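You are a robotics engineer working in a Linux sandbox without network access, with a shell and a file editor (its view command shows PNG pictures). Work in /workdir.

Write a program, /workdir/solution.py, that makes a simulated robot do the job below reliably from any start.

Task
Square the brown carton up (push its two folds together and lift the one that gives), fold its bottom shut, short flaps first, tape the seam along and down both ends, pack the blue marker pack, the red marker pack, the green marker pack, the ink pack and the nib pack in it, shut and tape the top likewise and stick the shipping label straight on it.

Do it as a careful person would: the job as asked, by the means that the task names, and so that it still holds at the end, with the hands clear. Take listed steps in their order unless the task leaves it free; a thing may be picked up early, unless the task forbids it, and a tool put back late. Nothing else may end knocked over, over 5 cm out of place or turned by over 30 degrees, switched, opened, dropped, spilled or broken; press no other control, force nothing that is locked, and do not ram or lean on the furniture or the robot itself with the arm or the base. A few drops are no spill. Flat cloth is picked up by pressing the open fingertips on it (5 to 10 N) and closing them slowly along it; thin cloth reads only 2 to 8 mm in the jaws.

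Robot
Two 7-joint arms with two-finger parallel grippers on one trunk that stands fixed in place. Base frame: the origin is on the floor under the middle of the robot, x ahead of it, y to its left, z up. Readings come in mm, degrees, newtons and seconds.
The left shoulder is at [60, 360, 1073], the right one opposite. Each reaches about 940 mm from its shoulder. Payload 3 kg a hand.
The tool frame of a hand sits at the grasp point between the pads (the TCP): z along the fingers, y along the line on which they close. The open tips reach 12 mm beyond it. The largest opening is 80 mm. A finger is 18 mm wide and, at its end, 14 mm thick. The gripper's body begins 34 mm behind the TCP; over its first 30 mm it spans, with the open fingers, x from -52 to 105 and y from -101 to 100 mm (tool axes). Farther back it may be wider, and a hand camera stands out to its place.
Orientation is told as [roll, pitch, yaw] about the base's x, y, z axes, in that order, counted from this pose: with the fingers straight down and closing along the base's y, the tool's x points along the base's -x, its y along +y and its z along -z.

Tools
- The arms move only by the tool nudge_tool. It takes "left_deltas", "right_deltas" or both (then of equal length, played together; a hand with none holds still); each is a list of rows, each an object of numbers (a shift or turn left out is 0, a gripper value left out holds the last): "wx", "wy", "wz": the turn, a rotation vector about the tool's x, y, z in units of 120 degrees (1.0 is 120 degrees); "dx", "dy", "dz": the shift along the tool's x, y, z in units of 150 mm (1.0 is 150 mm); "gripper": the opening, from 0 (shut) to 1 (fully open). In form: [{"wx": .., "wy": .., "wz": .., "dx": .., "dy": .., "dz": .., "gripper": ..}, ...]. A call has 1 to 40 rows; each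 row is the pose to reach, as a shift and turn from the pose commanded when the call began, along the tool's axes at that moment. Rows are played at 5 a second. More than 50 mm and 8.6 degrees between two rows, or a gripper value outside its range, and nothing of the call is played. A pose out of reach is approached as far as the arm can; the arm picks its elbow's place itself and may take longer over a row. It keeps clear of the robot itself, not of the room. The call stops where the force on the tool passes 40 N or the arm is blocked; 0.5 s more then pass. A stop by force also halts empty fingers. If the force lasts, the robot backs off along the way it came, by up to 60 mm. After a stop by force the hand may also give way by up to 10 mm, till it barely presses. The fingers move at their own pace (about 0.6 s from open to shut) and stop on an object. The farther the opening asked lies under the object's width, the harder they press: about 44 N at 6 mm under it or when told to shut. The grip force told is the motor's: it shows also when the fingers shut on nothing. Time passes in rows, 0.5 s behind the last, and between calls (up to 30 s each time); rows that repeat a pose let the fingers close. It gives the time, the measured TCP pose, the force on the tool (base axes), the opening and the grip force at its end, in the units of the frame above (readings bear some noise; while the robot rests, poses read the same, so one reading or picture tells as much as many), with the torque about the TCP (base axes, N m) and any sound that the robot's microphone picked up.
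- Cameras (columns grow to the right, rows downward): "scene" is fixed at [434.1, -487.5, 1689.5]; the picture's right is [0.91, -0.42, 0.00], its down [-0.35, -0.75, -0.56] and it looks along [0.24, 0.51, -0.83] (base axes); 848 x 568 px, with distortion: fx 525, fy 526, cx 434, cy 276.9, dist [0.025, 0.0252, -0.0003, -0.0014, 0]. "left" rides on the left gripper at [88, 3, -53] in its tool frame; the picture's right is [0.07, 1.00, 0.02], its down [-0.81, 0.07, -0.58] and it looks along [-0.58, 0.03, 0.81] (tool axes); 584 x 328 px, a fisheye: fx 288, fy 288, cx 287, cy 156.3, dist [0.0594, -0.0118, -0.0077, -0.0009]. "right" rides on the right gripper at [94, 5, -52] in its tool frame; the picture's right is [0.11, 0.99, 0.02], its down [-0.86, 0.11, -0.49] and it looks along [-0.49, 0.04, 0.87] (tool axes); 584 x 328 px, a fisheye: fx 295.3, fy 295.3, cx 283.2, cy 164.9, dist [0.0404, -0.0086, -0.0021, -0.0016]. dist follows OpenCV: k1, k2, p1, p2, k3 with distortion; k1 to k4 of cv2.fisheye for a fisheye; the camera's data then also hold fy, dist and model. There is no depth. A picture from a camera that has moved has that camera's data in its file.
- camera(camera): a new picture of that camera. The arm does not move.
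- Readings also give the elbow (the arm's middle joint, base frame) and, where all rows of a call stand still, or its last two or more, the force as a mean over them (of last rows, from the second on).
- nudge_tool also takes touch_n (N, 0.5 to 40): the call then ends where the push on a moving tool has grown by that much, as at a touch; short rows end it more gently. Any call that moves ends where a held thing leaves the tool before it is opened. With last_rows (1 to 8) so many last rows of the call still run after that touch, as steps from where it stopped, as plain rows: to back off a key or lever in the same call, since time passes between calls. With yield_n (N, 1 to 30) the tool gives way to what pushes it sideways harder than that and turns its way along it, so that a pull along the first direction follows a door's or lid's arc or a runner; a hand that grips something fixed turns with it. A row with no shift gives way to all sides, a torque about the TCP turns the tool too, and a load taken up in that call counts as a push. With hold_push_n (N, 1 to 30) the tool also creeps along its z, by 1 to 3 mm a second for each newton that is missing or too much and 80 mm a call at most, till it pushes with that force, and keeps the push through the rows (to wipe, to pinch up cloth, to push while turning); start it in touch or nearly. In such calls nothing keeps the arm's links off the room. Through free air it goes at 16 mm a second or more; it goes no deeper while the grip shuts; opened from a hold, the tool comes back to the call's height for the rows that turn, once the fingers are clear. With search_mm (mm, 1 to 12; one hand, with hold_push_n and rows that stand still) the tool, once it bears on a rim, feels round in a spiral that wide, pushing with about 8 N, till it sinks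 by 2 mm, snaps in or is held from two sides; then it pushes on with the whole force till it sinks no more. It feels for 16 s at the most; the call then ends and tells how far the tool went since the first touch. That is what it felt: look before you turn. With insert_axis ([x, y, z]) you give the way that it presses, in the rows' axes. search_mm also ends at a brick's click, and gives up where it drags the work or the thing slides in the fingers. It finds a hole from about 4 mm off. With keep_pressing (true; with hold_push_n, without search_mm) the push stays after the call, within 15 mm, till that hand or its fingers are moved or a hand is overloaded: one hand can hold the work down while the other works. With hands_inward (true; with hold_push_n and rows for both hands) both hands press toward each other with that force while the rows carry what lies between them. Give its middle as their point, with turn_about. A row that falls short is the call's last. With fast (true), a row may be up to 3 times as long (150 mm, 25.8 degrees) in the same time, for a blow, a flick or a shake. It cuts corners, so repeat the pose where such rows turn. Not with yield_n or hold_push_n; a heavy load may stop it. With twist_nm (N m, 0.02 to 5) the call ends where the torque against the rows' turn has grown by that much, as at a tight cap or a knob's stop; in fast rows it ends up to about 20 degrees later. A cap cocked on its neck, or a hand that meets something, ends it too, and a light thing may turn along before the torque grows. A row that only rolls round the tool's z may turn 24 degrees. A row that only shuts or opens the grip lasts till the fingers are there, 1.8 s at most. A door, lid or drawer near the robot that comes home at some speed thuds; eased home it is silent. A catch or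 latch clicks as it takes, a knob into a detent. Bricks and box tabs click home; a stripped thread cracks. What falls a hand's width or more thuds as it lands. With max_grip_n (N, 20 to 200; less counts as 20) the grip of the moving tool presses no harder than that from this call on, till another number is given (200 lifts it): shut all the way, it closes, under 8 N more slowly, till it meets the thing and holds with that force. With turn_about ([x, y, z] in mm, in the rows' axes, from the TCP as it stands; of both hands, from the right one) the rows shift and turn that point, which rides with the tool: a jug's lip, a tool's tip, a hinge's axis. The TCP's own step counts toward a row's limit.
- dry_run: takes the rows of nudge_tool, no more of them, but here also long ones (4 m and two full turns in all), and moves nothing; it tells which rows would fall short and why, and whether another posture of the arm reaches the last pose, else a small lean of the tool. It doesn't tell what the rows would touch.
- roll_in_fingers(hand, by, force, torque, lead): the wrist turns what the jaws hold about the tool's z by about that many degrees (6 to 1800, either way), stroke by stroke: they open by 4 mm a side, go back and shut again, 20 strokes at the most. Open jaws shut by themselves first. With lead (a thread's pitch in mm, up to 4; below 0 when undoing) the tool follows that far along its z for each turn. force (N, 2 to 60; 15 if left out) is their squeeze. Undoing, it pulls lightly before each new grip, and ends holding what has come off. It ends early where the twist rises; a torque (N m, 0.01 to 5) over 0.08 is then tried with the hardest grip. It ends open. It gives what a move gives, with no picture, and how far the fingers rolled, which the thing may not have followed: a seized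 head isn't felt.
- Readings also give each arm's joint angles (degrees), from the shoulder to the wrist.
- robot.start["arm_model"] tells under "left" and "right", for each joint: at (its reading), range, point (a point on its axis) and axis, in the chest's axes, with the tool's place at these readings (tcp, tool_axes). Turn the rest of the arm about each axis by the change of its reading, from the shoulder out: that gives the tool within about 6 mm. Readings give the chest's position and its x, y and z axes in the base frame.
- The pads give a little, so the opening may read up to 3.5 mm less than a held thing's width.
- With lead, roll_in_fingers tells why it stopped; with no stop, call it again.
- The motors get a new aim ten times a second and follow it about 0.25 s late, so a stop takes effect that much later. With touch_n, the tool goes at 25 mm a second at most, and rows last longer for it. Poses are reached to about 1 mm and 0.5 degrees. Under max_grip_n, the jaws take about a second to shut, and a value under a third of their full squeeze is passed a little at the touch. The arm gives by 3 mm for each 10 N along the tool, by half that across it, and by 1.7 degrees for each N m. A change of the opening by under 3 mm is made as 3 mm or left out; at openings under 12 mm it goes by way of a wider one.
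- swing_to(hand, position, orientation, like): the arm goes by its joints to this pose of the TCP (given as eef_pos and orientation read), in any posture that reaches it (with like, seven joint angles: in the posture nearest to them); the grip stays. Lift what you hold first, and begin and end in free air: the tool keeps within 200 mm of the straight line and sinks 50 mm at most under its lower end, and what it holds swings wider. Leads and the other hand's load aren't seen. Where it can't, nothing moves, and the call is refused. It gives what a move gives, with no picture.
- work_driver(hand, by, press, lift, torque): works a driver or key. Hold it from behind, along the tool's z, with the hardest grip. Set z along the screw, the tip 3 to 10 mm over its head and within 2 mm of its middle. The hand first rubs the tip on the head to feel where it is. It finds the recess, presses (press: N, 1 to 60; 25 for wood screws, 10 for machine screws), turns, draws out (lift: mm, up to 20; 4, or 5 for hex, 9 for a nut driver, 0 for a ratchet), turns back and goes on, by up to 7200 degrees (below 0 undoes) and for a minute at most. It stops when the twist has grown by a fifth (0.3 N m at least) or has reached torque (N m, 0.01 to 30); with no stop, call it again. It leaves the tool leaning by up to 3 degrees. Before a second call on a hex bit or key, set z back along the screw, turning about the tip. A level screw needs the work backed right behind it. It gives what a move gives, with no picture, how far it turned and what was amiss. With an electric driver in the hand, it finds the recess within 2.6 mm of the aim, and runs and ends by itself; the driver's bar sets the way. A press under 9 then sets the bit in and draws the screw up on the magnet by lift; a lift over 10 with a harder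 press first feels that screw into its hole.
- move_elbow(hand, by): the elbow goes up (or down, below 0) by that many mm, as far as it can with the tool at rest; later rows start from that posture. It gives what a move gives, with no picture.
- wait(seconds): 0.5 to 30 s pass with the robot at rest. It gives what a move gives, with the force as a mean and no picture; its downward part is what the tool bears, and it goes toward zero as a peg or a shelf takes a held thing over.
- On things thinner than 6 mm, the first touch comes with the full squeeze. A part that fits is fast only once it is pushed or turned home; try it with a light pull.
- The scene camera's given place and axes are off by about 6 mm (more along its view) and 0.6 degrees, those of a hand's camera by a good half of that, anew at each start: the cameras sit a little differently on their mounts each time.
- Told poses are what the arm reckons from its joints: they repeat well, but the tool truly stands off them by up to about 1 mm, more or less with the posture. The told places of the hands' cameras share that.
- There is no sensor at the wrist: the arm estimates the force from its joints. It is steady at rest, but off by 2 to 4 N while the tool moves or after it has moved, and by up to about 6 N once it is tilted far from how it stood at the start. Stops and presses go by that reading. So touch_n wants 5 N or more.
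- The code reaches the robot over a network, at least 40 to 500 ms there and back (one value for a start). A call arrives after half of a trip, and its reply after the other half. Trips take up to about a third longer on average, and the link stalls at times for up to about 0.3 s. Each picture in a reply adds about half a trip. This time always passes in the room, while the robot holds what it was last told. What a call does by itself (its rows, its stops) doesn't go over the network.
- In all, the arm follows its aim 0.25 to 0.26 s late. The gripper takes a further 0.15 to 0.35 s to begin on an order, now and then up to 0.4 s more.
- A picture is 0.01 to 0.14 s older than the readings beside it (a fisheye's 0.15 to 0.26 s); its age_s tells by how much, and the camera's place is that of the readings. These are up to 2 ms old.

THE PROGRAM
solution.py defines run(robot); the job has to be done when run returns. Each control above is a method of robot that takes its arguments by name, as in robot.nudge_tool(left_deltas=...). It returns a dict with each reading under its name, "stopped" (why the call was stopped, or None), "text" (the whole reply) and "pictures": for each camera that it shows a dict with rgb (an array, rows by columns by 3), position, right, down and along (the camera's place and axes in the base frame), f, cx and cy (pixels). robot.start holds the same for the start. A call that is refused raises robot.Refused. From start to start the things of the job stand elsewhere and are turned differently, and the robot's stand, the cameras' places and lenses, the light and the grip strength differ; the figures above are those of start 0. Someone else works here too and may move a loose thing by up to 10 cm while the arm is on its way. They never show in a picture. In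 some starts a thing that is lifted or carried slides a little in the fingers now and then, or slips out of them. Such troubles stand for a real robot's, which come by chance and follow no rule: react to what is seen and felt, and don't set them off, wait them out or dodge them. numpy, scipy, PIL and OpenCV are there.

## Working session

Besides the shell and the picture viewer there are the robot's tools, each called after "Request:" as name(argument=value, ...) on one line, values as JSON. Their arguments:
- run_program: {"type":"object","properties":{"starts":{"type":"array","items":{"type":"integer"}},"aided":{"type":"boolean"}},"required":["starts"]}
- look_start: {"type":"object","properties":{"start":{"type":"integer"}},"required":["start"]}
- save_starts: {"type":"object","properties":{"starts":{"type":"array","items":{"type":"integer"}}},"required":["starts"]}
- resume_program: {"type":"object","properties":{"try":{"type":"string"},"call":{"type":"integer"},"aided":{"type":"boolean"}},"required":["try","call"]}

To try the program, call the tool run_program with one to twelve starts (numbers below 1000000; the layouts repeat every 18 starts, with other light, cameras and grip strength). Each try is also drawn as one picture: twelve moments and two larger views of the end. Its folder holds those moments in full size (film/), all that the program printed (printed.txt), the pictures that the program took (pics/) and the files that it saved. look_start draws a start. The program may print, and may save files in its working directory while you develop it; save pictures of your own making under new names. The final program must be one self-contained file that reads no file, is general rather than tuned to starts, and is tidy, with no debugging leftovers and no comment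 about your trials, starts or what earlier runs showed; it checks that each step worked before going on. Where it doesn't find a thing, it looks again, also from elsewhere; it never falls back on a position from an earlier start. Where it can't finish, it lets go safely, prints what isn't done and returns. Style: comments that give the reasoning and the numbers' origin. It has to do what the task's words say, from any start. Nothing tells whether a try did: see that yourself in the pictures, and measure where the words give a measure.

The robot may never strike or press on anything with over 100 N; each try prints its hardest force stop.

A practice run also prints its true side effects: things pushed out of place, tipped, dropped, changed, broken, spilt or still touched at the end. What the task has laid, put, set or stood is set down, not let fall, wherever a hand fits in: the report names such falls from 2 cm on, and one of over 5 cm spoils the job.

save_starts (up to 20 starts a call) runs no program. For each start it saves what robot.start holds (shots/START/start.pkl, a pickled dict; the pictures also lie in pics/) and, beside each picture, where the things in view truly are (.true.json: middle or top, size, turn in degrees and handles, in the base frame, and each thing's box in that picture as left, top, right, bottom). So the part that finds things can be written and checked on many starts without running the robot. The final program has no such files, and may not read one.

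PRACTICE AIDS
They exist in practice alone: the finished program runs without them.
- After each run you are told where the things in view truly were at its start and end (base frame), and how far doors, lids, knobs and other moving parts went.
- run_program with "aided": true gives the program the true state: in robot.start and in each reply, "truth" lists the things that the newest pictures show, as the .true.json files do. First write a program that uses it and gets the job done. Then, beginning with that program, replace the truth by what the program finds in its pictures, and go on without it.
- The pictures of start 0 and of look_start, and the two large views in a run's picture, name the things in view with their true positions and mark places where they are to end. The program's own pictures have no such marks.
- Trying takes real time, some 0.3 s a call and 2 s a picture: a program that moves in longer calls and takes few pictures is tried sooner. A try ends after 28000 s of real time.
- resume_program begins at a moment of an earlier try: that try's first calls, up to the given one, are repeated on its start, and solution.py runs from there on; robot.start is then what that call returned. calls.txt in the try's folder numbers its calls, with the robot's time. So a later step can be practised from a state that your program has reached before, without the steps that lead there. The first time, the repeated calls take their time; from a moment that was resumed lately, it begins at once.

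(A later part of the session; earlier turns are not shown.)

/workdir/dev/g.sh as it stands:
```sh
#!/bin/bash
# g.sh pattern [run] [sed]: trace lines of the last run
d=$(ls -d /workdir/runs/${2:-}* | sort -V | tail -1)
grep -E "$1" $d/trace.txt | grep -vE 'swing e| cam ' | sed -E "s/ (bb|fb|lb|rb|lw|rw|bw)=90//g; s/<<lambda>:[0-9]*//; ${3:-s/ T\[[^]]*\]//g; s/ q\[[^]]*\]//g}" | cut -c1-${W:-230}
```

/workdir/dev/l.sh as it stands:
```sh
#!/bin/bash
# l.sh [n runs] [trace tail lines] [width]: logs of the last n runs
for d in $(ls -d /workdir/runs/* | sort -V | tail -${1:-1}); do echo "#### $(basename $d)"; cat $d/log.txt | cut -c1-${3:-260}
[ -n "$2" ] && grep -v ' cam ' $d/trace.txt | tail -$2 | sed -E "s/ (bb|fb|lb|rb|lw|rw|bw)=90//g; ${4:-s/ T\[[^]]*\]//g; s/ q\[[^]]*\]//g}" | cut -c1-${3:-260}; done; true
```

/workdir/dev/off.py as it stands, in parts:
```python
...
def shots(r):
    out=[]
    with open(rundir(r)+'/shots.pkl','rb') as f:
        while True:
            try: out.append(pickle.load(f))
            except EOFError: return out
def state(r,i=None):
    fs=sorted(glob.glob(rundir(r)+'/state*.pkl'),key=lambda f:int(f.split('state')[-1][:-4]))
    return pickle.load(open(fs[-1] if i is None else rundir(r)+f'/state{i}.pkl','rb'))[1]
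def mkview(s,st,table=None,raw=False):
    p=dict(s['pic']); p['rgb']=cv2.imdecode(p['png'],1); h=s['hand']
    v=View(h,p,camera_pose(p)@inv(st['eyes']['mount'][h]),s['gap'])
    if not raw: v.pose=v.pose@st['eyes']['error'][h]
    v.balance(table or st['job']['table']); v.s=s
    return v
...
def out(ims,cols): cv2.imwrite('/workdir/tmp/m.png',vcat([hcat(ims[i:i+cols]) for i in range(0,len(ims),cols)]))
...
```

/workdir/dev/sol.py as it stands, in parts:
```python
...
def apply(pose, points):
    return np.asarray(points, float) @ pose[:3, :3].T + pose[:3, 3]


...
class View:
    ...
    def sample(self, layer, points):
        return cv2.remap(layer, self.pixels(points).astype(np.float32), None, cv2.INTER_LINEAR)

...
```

```bash
cd /workdir && dev/l.sh | grep -E 'bare|FAIL|low'; W=150 dev/g.sh 'heard' '' 's/ T\[[^]]*\]//g; s/ q\[[^]]*\]//g; s/c=.*G/G/'; cd dev; cat > unroll.py <<'E'
from off import *
ims=[]
for r,top,k in [a.split(':') for a in sys.argv[1:]]:
    top=float(top); L=113.75
    st=state(r,k); B=st['job']['box']; S=[s for s in shots(r) if any('check_tape' in w or 'extra' in w for w in s['where'][:1])] or shots(r)
    V=[mkview(s,st) for s in (S[-2:] if top<150 else S[:2])]
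    def unrolled(s,v):
        s,v=np.meshgrid(s,v); return np.dstack([np.clip(s,-L,L),v,top-np.maximum(abs(s)-L,0)])
    for v,r in zip(V,((-225,0),(0,225))):
        im=v.sample(v.rgb,apply(B,unrolled(np.arange(*r,1/2),np.arange(-40,40,1/2))))
        ims.append(np.clip(im[...,::-1]*110,0,255).astype(np.uint8))
out(ims,2)
E
python3 unroll.py 71:107.75:25 57:178.75:10
```

```text
low 3.302125757478052
bare 0
416 tape:1014 lF[-1,-1,9] R[827,-91,242] e[1.5,-2.0,0.8] F[3,0,-6] g22.2 G[4,1,0][4,0,-1] !!  heard: rip
417 tape:1015 lF[-2,0,9] R[827,-91,279] e[1.1,-2.0,0.8] F[3,0,-8] g22.2 G[4,1,0][5,-1,-2] !!  heard: rip, rip
421 tape:1017 R[798,-83,303] e[0.3,-0.1,3.4] F[-3,0,1] g21.9 G[5,1,0][5,0,-2] !!  heard: rip
422 tape:1021 R[705,-58,305] e[0.7,-0.3,3.2] F[-2,0,1] g21.9 G[4,0,0][5,0,-2] !!  heard: rip, rip, rip, rip
424 tape:1023 R[555,-18,305] e[0.8,0.4,2.8] F[0,1,1] g21.9 G[5,0,0][5,0,-2] !!  heard: rip, rip, rip, rip, rip, rip, rip
430 tape:1027 lF[-1,0,14] R[416,20,224] e[-2.7,0.7,-0.5] F[-8,2,-6] g22.2 G[5,-1,-1][5,1,-2] !!  heard: rip
431 tape:1028 lF[-1,0,13] R[416,20,183] e[-2.1,0.9,0.5] F[-9,3,-4] g22.2 G[5,-2,-1][6,1,-3] !!  heard: rip, rip
432 tape:1030 lF[-1,1,14] R[443,13,210] e[-1.0,0.4,-0.4] F[-6,2,-7] g22.2 G[5,-1,0][5,2,-2] !!  heard: snap, rip, snap, rip
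433 tape:1030 lF[-1,0,14] R[454,10,217] e[-0.9,0.4,-0.3] F[-5,2,-8] g22.2 G[5,0,0][6,2,-2] !!  heard: snap
```

View /workdir/tmp/m.png

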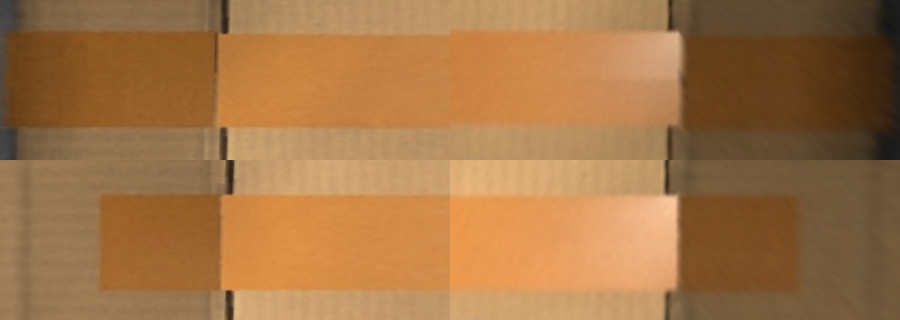

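```bash
cd /workdir && wc -l dev/src/*.py dev/debug.py dev/build.py
```

```text
   98 dev/src/10_geometry.py
   52 dev/src/15_models.py
  148 dev/src/20_arms.py
  226 dev/src/30_vision.py
  134 dev/src/40_poses.py
  525 dev/src/50_job.py
  129 dev/debug.py
   22 dev/build.py
 1334 total
```

```bash
cd /workdir && cat dev/src/50_job.py | head -450
```

```text
# ------------------------------------------------------------------------------------- the job

# The seam's headings. Across the table, each hand has one end of the carton to itself. For taping
# it points at the robot, as the right wrist can hold the gun upright only from the side.
ACROSS, ALONG = -90, -15


class Job:
    def __init__(self, robot):
        self.arms = Arms(robot)
        self.eyes = Eyes(robot, self.arms)
        self.table = 740.0  # a usual table, good enough to aim the first pictures; then seen and felt
        self.edge = None
        self.scale = 1.0    # of the packs
        self.where = {}     # poses of the loose things on the table
        self.box = None     # the carton's pose
        self.hinge = None   # the height of its upper long flaps' hinges, once it stands
        self.tallest = 80   # the height of the tallest thing on the table

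    def steps(self):
        return [('looking the table over', self.survey),
                ('squaring the carton up', self.square_up),
                ('standing the carton up', self.stand_up),
                ('folding the short bottom flaps', self.fold_shorts),
                ('folding the long bottom flaps', self.fold_longs),
                ('turning the bottom seam to the robot', self.turn_box),
                ('taking the tape gun', self.take_gun),
                ('taping the bottom', self.tape),
                ('putting the tape gun back', self.put_gun),
                ('checking the tape', self.check_tape),
                ('tipping the carton', self.tumble),
                ('standing the carton on its bottom', self.stand_upright),
                ('folding the long top flaps out', self.fold_out),
                *((f'packing the {name}', lambda name=name: self.pack(name)) for name in PACKS),
                ('folding the short top flaps', self.fold_shorts),
                ('folding the long top flaps', self.fold_longs),
                ('turning the top seam to the robot', self.turn_box),
                ('taking the tape gun', self.take_gun),
                ('taping the top', self.tape),
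                ('putting the tape gun back', self.put_gun),
                ('checking the tape', self.check_tape)]

    # -- moving

    def travel(self, goals, hang=0, **options):
        """Takes hands to their goals (pose, opening): up, across over everything, and down. There is
        room for a load that hangs this far below the fingers, and for the 50 mm that a swing may sink."""
        def raised(pose):
            return at(z=max(0, self.table + self.tallest + hang + 60 - hand_points(pose, 80)[:, 2].min())) @ pose

        arms = self.arms
        low = [hand for hand in goals if not np.allclose(raised(arms.aim[hand]), arms.aim[hand])]
        if low:
            arms.move({hand: raised(arms.aim[hand]) for hand in low})
        for hand, (goal, _) in goals.items():
            start, end = arms.aim[hand], raised(goal)
            before, after = np.array(arms.reply[hand + '_joint angles']), arms.posture(hand, end)
            if not np.allclose(start, end) and not arms.swing(hand, end, after):
                # A straight way then, turning as the joints would: the shortest turn may run into a stop.
                turns = {share: arms.tool(hand, before + share * (after - before)) for share in (0.25, 0.5, 0.75)}
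                arms.move({hand: [raised(at(*place(blend(start, end, share) - turn)) @ turn) for share, turn in turns.items()] + [end]})
        arms.move({hand: [(raised(goal), gap), goal] for hand, (goal, gap) in goals.items()}, **options)

    def rest(self, *hands):
        self.travel({hand: (REST[hand], 80) for hand in hands})

    def pinch(self, hand, pose):
        self.arms.move({hand: pose}, step=10, settle=1)
        if not 0.8 < self.arms.grip(hand, 0) < 2 * CARD:
            self.let_go(hand)
            raise Setback('the fingers missed the flap')

    def let_go(self, hand, gap=30):
        self.arms.grip(hand, gap)
        self.arms.move({hand: self.arms.aim[hand] @ at(z=-50)}, step=15)

    # -- looking

    def look(self, aims):
        """aims: for each hand its attitude, the point that its camera is to look at, and from how far."""
        self.travel({hand: (self.eyes.viewpoint(hand, *aim), 80) for hand, aim in aims.items()}, settle=3)
        return [self.eyes.shoot(hand, self.table) for hand in aims]

    def watch(self, height, hands=SIDE):
        """Looks at the carton from high on the hand's own side. The hand's heading there is the middle
        of its last joint's range, so every work pose is reached from it by the shortest turn."""
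        target = place(self.box) + (0, 0, height)
        return self.look({hand: (rz(-60 * SIDE[hand]) @ ry(-height / 10) @ DOWN, target, 480) for hand in hands})

    def locate(self, views, name, around=None):
        """Finds a thing that lies on the table: anywhere on its side, or within 150 mm of a pose."""
        colour, parts, floor, ys, yaws = self.looks(name)
        xs = (430, 1080)
        if around is not None:
            xs, ys = ((c - 270, c + 270) for c in place(around)[:2])
        guess = search(views, colour, parts, floor, xs, ys, yaws)
        (x, y, heading), match = fit(views, colour, lambda x, y, heading: placed(at(x, y, floor) @ rz(heading), parts),
                                     np.array(guess, float), np.array([5, 5, 3]))
        if match < 0.35:
            raise Setback(f'the {name} is not to be seen')
        return at(x, y, floor) @ rz(heading)

    def confirm(self, hand, name):
        """A last look before the hand goes down, as someone may have moved the thing meanwhile."""
        views, (colour, parts, *_) = [self.eyes.shoot(hand, self.table)], self.looks(name)
        old, new = self.where[name], self.locate(views, name, self.where[name])
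        if norm(place(new - old)) > 10 and showing(views, colour, new, parts[0]) > showing(views, colour, old, parts[0]) + 0.15:
            self.where[name] = new
            raise Setback(f'the {name} has been moved')

    def looks(self, name):
        if name == 'flat carton':
            return 'brown', FLAT, self.table, (-450, 500), range(-45, 46, 5)
        if name == 'tape gun':
            return 'red', [HUB, HANDLE], self.table, (-650, 50), range(-70, 71, 5)
        if name == 'label':
            return 'white', [LABEL], self.table + 75, (-680, -150), range(-60, 61, 6)
        colour, size = PACKS[name]
        corners = brick(*size) * self.scale
        # The white pack's sides, in shade, are as grey as the table: only its top counts.
        return colour, [corners[1::2] if colour == 'white' else corners], self.table, (0, 680), range(0, 180, 10)

    def obstacles(self, *but):
        shapes = {'tape gun': GUN, 'label': [FEEDER, LABEL], **{name: [brick(*size) * self.scale] for name, (_, size) in PACKS.items()}}
        return [(pose, part) for name, pose in self.where.items() if name not in but for part in shapes[name]]

    def on_table(self, points):
        return apply(inv(self.edge), points)[:, 0].min()

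    def survey(self):
        """Five pictures by each hand, turned well apart. They overlap on the printed packs, which
        serve to check both cameras. Each aim: heading, pitch, roll, y looked at, distance."""
        rounds = [((0, 0, 0, 300, 430), (0, 0, 0, -300, 430)),
                  ((45, 0, 0, 300, 450), (-45, 0, 0, -380, 450)),
                  ((-90, 0, 0, 180, 450), (90, 30, 0, -350, 380)),
                  ((-90, 35, 0, 380, 350), (90, 0, 0, -50, 430)),
                  ((-20, 0, -25, 280, 420), (50, -10, 0, 200, 450))]
        views = []
        for aims in rounds:
            views += self.look({hand: (rz(heading) @ ry(pitch) @ rx(roll) @ DOWN, (750, y, self.table), distance)
                                for hand, (heading, pitch, roll, y, distance) in zip(SIDE, aims)})
        errors = mount_errors(views, self.table + 20)
        self.eyes.error = {hand: self.eyes.error[hand] @ errors[hand] for hand in SIDE}
        for view in views:
            view.pose = view.pose @ errors[view.hand]
        flat = self.locate(views, 'flat carton')
        (x, y, self.table, heading), _ = fit(views, 'brown', lambda x, y, z, heading: placed(at(x, y, z) @ rz(heading), FLAT),
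                                             np.r_[place(flat), yaw(flat)], np.array([4, 4, 6, 1]))
        self.box = at(x, y, self.table) @ rz(heading)
        self.edge = near_edge(views, self.table)
        self.where = {name: self.locate(views, name) for name in (*PACKS, 'tape gun', 'label')}
        scales = [fit(views, colour, lambda x, y, k: [apply(self.where[name] @ at(x, y), brick(*size) * k)],
                      np.array([0, 0, 1.0]), np.array([2, 2, 0.04]))[0][2] for name, (colour, size) in PACKS.items()]
        self.scale = np.median(scales)

    # -- squaring up

    def room_at_folds(self, flat):
        first, last = squaring_poses(2, -16), squaring_poses(133, 0)
        hands = np.vstack([hand_points(flat @ first['left'], 0), hand_points(flat @ first['right'], 80)])
        reach = min(spare_reach(hand, flat @ poses[hand]) for poses in (first, last) for hand in SIDE)
        return min(clearance(hands, self.obstacles()), reach, self.on_table(apply(flat, brick(110, 2 * FOLD, 0))))

    def make_room(self):
        """Slides the flat carton under the fingertips to where both hands fit beside its folds."""
        start, rim, obstacles = self.box, surface(np.vstack(FLAT)), self.obstacles()
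        tight = min(clearance(apply(start, rim), obstacles), 5)

        def merit(goal):
            way = min(clearance(apply(blend(start, goal, share), rim), obstacles) for share in (0.15, 0.4, 0.7, 1))
            return (min(self.room_at_folds(goal), 16) + 2 * min(way - tight, 0)
                    - 0.02 * norm(place(goal) - place(start)) - 0.03 * abs(yaw(goal) - yaw(start)))

        goal = max((at(x, y) @ start @ rz(turn) for x in range(-120, 41, 20) for y in range(-60, 61, 10) for turn in (-14, -7, 0, 7, 14)), key=merit)
        tips = at(-30, 0, 12) @ DOWN
        hand = max(SIDE, key=lambda hand: spare_reach(hand, start @ tips))
        self.arms.move({hand: [(at(z=150) @ start @ tips, 80), at(z=40) @ start @ tips]})
        self.arms.move({hand: at(z=10) @ start @ tips}, step=8, settle=2)
        self.arms.press(hand, DOWNWARD, 4, 20)
        self.arms.move({hand: goal @ inv(start) @ self.arms.aim[hand]}, step=8, turn=2, settle=2)
        self.arms.move({hand: at(z=150) @ goal @ tips})
        self.box = goal

    def square_up(self):
        for attempt in range(4):
            self.box = self.locate(self.watch(0), 'flat carton')
            if attempt == 3 or self.room_at_folds(self.box) > 10 - 3 * attempt:
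                break
            self.make_room()
        arms = self.arms
        beside = {hand: self.box @ pose for hand, pose in squaring_poses(2, -16).items()}
        arms.move({hand: [(at(z=150) @ beside[hand], 80 * (hand == 'right')), at(z=30) @ beside[hand]] for hand in SIDE})
        arms.move(beside, step=8, settle=2)
        # The folds are only 7 mm thick, so each hand feels for the table by itself.
        felt = {}
        for hand in SIDE:
            arms.press(hand, DOWNWARD, 3, 20)
            felt[hand] = hand_points(arms.pose(hand), arms.gap(hand))[:, 2].min()
            arms.move({hand: at(z=felt[hand] - self.table) @ beside[hand]})
        flat = {hand: at(z=felt[hand] - self.table) @ self.box for hand in SIDE}
        self.table = np.mean(list(felt.values()))

        def lift(stages, hands=SIDE):
            arms.move({hand: [flat[hand] @ squaring_poses(*stage)[hand] for stage in stages] for hand in hands}, step=5, turn=3, settle=2)

        # 26 mm of overlap make about 23 N. The right fold then gives, and needs less the higher it gets.
        lift([(2, 26)])
        lift([(4, 26, 1), (8, 23, 2), (14, 15, 3.5), (22, 10, 5), (32, 8, 5)])
        lift([(angle, 7, 5) for angle in range(40, 81, 10)] + [(88, 4, 11)])
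        # The walls spring back by 56 degrees, so the right hand bends them on to just short of their stop.
        arms.move({'left': self.box @ at(0, 130, 170) @ inv(self.box) @ arms.aim['left']})
        lift([(angle, 0, np.interp(angle, (100, 120), (11, 7))) for angle in range(93, 134, 8)], ['right'])
        lift([(angle, -4, -6) for angle in range(125, 60, -10)], ['right'])
        arms.move({'right': at(0, -10, 120) @ arms.aim['right']})
        self.box = self.box @ at(0, -50, self.table - place(self.box)[2])
        self.tallest = 2 * HALF_W + CARD

    # -- standing up

    def station(self, heading, needs, keep_free=()):
        """The carton's best place: on the table, clear of the things, and with each needed
        (hand, pose on the carton) within reach. The tightest of these margins counts the most."""
        rim, obstacles = surface(brick(2 * HALF_L, 2 * HALF_W, 20)), self.obstacles()
        hands = np.vstack([hand_points(pose, 30) for _, pose in needs])

        def merit(box):
            margins = [clearance(apply(box, rim), obstacles + list(keep_free)) - 10, self.on_table(apply(box, rim)) + 5,
                       clearance(apply(box, hands), obstacles)] + [spare_reach(hand, box @ pose) / 2 for hand, pose in needs]
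            return -sum(np.exp(-margin / 12) for margin in margins)

        return max((at(x, y, self.table) @ rz(heading) for x in range(590, 701, 10) for y in range(-140, 161, 10)), key=merit)

    def folding_station(self):
        needs = [(hand, short_flap_stroke(self.hinge, -side)[-1]) for hand, side in SIDE.items()]
        return self.station(ACROSS, needs + [('right', top_pinch(self.hinge, 0)), ('left', side_pinch(self.hinge, 1, 70, 50))])

    def stand_up(self):
        """The right hand takes the upper bottom flap and stands the carton on its open top."""
        shape = lambda x, y, heading, angle: [apply(at(x, y) @ self.box @ rz(heading), lying_tube(angle))]
        (x, y, heading, angle), match = fit(self.watch(70), 'brown', shape, np.array([0, 0, 0, 75.0]), np.array([15, 15, 5, 10]))
        self.box = at(x, y) @ self.box @ rz(heading)
        print('tube', place(self.box), yaw(self.box), angle, match)
        self.hinge = HINGE_BOTTOM
        self.stand(self.box @ lying_pinch(angle), top_pinch(self.hinge, 0))
        self.box = self.box @ at(-HALF_W * cos(angle))

    def stand(self, flap, hold):
        """Takes the lying carton by the flap on top, lets it swing down and stands it across the table."""
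        self.travel({'left': (REST['left'], 80), 'right': (flap @ at(z=-70), 50)})
        self.pinch('right', flap)
        self.box = self.folding_station()
        print('station', place(self.box))
        # The hand rises as it turns down, so that the carton's lowest edge stays off the table.
        self.arms.move({'right': [at(z=rise) @ flap @ rx(-turn) for turn, rise in ((0, 15), (30, 120), (60, 170), (90, 170))]
                        + [at(z=85) @ self.box @ hold]}, step=20, turn=6, settle=2)
        self.arms.move({'right': self.box @ hold}, step=10, settle=2)
        self.let_go('right')
        self.tallest, self.longs, self.shorts = self.hinge + FLAP, (0, 0), (0, 0)

    # -- flaps

    def find_box(self):
        """Measures where the carton is, and how its long flaps stand."""
        shape = lambda x, y, heading, *longs: placed(slid(self.box, x, y, heading), standing_box(self.hinge, longs, self.shorts))
        views = self.watch(self.hinge)
        (x, y, heading, *self.longs), match = fit(views, 'brown', shape, np.array([0.0, 0, 0, *self.longs]), np.array([8, 8, 4, 8, 8]))
        self.box = slid(self.box, x, y, heading)
        return views

    def fold_shorts(self):
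        """Both short flaps at once: the two pushes cancel, where one alone would slide or shear the
        carton. Going in between the long flaps, the short ones draw it fully square."""
        strokes = {hand: [self.box @ pose for pose in short_flap_stroke(self.hinge, -side)] for hand, side in SIDE.items()}
        self.travel({hand: (stroke[0], 0) for hand, stroke in strokes.items()})
        self.arms.move({hand: stroke[1] for hand, stroke in strokes.items()}, step=20)
        self.arms.move({hand: stroke[2:] for hand, stroke in strokes.items()}, step=7, turn=4, settle=2)
        short = max(norm(self.arms.lag(hand)) for hand in strokes)
        self.arms.move({hand: at(z=110) @ stroke[-1] for hand, stroke in strokes.items()}, step=20)
        if short > 7:
            raise Setback('a short flap jammed')
        self.shorts = (55, 55)

    def fold_longs(self):
        """The short flaps have sprung half open and would block the long ones, so the open right
        hand holds both down until the first long flap covers them."""
        self.find_box()
        arms, box, hinge, (front, back) = self.arms, self.box, self.hinge, self.longs

        def roll(side, start, end):
            arms.move({'left': [box @ side_pinch(hinge, side, angle) for angle in np.linspace(start, end, 2 + int(abs(end - start) / 5))]}, settle=1)

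        def crease(side):
            """The finger under the flap is in the way of the last 20 degrees, so the right hand takes over.
            A flap that has been bent outward springs back farther and is pressed right down."""
            last = 94 if hinge == HINGE_TOP else 78
            arms.move({'right': [at(z=55) @ box @ press_long(hinge, side, 60), box @ press_long(hinge, side, 56)]}, step=15)
            self.let_go('left', 14)
            arms.move({'right': [box @ press_long(hinge, side, angle) for angle in (70, last)]}, step=5, settle=2)
            arms.move({'right': [box @ press_long(hinge, side, 55), at(z=70) @ box @ press_long(hinge, side, 45)]}, step=12)

        back = max(back, -45)  # the wrist rolls no farther out; the jaws draw a flap up that lies lower
        self.travel({'left': (box @ side_pinch(hinge, 1, back, 50), 36 - back / 2), 'right': (box @ hold_shorts(hinge, 25, 72, 120), 80)})
        self.pinch('left', box @ side_pinch(hinge, 1, back))
        arms.move({'right': [box @ hold_shorts(hinge, *stage) for stage in HOLD_SHORTS]}, step=7, settle=2)
        roll(1, back, 60)
        arms.move({'right': box @ hold_shorts(hinge, up=90)}, step=20)
        crease(1)
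        arms.move({'left': (box @ side_pinch(hinge, -1, front, 50), 36)})
        self.pinch('left', box @ side_pinch(hinge, -1, front))
        roll(-1, front, 60)
        crease(-1)
        self.longs, self.shorts = (33, 33), (85, 85)

    def turn_box(self):
        """The right hand takes the back flap and slides the carton round for taping."""
        self.find_box()
        hold = top_pinch(self.hinge, self.longs[1])
        needs = [('right', roller(HALF_L + 40, self.hinge - 55, 10)), ('left', hold_top(self.hinge))]
        goal = self.station(ALONG, needs, [(self.where['tape gun'], GUN_ROOM)])
        print('station', place(goal))
        self.travel({'left': (REST['left'], 80), 'right': (self.box @ hold @ at(z=-55), 36)})
        self.pinch('right', self.box @ hold)
        self.arms.move({'right': [at(z=2) @ blend(self.box, goal, share) @ hold for share in np.linspace(0, 1, 16)] + [goal @ hold]}, step=10, settle=1)
        self.let_go('right')
        self.box = goal

    # -- taping

    def take_gun(self):
        self.find_box()
        gun = self.where['tape gun']
        self.travel({'left': (REST['left'], 80), 'right': (gun @ at(-40, 0, 150) @ GUN_GRIP, 80)}, settle=3)
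        gun = self.where['tape gun'] = self.locate([self.eyes.shoot('right', self.table)], 'tape gun', gun)
        self.arms.move({'right': (gun @ at(z=50) @ GUN_GRIP, 56)})
        self.arms.move({'right': gun @ GUN_GRIP}, step=10, settle=1)
        if not 18 < self.arms.grip('right', 0) < 27:
            raise Setback('the fingers missed the tape gun')
        self.arms.move({'right': [gun @ pose for pose in GUN_RISE]}, step=30, settle=1)

    def tape(self):
        arms, box, hinge = self.arms, self.box, self.hinge
        beside = box @ at(0, -230) @ roller(0, 150, 0)
        arms.move({'right': [beside, box @ at(0, -170) @ roller(HALF_L + 40, 130, 10), box @ roller(HALF_L + 40, 130, 10)]}, step=30, turn=7)
        self.travel({'left': (box @ straddle(hinge, 95), 80)})
        arms.move({'left': box @ straddle(hinge, 62)}, step=12)
        arms.move({'left': [(box @ straddle(hinge, up), gap) for up, gap in ((58, 50), (43, 34), (28, 30), (12, 30))]}, step=5, settle=2)
        wall, top = HALF_L + CARD / 2 + 12, hinge + CARD / 2 + 12

        def roll(stops, **options):
            arms.move({'right': [box @ roller(*stop) for stop in stops]}, **{'step': 4, 'turn': 4, 'settle': 1, **options})

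        arms.heard = ''
        roll([(wall + 8, hinge - 45, 5)], step=15)
        roll([(wall - 11, hinge - 45, 5)])
        roll([(wall - 11, hinge - 8, 5)])
        roll([(wall, hinge - 4, 5), (wall, top, 5), (wall - 10, top + 8, 3), (100, top + 8, 0)])
        arms.press('right', DOWNWARD, 3.7, 20)
        low = place(arms.aim['right'] - box @ roller(100, top - 5, 0))[2]
        print('low', low)
        box = at(z=low) @ box
        roll([(20, top - 5, -5)])
        arms.move({'left': [(self.box @ straddle(hinge, 80), 80), (self.box @ at(-60, 140) @ straddle(hinge, 100), 0)]}, step=20)
        roll([(-102, top - 5, -15)])
        roll([(-106, top + 4, -15), (-wall, top + 4, -40), (-wall - 4, top - 4, -60), (-wall - 4, hinge - 7, -60)], step=12)
        arms.move({'left': [self.box @ at(0, 100, 80) @ hold_top(hinge), self.box @ at(0, 0, 5) @ hold_top(hinge)]})
        arms.press('left', DOWNWARD, 8, 25)
        roll([(7 - wall, hinge - 7, -60)])
        roll([(7 - wall, hinge - 48, -60)])
        for lean in (-48, -44, -41, -38, -35):
            roll([(7 - wall, hinge - 48, lean)], turn=3, settle=2)
            if arms.heard.endswith('snap'):
                break
        roll([(-40 - wall, hinge - 44, lean)], step=8)
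        box = self.box
        print(arms.heard)
        self.rest('left')
        arms.move({'right': [box @ at(0, -200) @ roller(-20 - wall, 150, -30), beside]}, step=30, turn=7)

    def put_gun(self):
        gun = self.where['tape gun']
        self.arms.move({'right': gun @ GUN_RISE[-1]}, step=30, turn=7)
        self.arms.move({'right': [gun @ pose for pose in GUN_RISE[::-1]]}, step=15, settle=2)
        self.arms.grip('right', 56)
        self.arms.move({'right': gun @ at(z=100) @ GUN_GRIP})

    def check_tape(self):
        self.longs, self.shorts = (90, 90), (90, 90)
        self.find_box()
        lid = self.box @ at(z=self.hinge + CARD / 2)
        self.travel({hand: (lid @ pose, 80) for hand, pose in TAPE_VIEWS.items()}, settle=3)
        print('bare', bare_places([self.eyes.shoot(hand, self.table) for hand in SIDE], lid))

    # -- turning over

    def tumble(self):
        """Both hands clasp the carton and lay it on its far end, its open top toward the robot."""
        def both(box, gap):
            return {hand: box @ clasp(side, gap) for hand, side in SIDE.items()}

        def turning(tilt, height):
            middle = blend(self.box @ at(-65), at(*place(self.box)) @ at(20), tilt / 90)
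            return middle @ at(z=height) @ ry(tilt) @ at(65, 0, -150)

        self.travel({hand: (pose, 36) for hand, pose in both(self.box, 25).items()})
        self.arms.move(both(self.box, -6), step=5, settle=2)  # 6 mm of overlap make about 12 N
        ways = [both(turning(tilt, height), -6) for tilt, height in [(0, 230)] + [(t, 250) for t in range(15, 76, 15)] + [(90, 210)]]
        self.arms.move({hand: [way[hand] for way in ways] for hand in SIDE}, step=15, turn=6)
        lying = turning(90, HALF_L + CARD / 2 + 65)
        self.arms.move(both(lying, -6), step=5, settle=2)
        self.arms.move(both(lying, 25), step=6)
        self.box, self.hinge, self.longs, self.shorts = lying @ at(z=HINGE_BOTTOM + CARD / 2) @ ry(180), HINGE_TOP, (0, 0), (0, 0)

    def stand_upright(self):
        self.find_box()
        self.stand(self.box @ END_PINCH, END_PINCH)

    # -- packing

    def fold_out(self):
        """The palm is wider than the carton. With the long flaps bent out, it gets 74 mm deeper."""
        self.find_box()
        far = max(SIDE, key=lambda hand: spare_reach(hand, self.box @ fold_out_stroke(1, 60)))
        sides = {hand: 1 if hand == far else -1 for hand in SIDE}

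        def strokes(angles):
            return {hand: [self.box @ fold_out_stroke(side, angle) for angle in angles] for hand, side in sides.items()}

        self.travel({hand: (at(z=45) @ way[0], 0) for hand, way in strokes([-6]).items()})
        self.arms.move(strokes([-6, *range(10, 111, 20)]), step=7, settle=2)
        self.arms.move(strokes([85, 60, 42]), step=10)
        self.longs = (-54, -54)
        self.find_box()

    def size(self, name):
        return np.array(PACKS[name][1]) * self.scale

    def hindrances(self, *but):
        """What a hand at the packs has to keep off: the other things and the open carton."""
        return self.obstacles(*but) + [(self.box, brick(2 * HALF_L + 10, 2 * HALF_W, self.tallest)),
                                       (self.box, brick(2 * HALF_L, 2 * (HALF_W + FLAP), 145))]

    def best_grip(self, name, pack, shifting=False, without=None):
        """The hold with the most room, as (room in mm, pose, opening). Room is the least of: the play
        of the open jaws, the distance from other things, and what is left of reach and wrist turn."""
        hindrances, options = self.hindrances(name, without) + [(at(z=-52) @ pack, brick(999, 999, 50))], []
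        outward = bearing(place(pack) - SHOULDER['left'])
        for end in (pack, pack @ rz(180)):
            wrist = 160 - abs(wrap(yaw(end) - outward - ELBOW_UP[6]))
```

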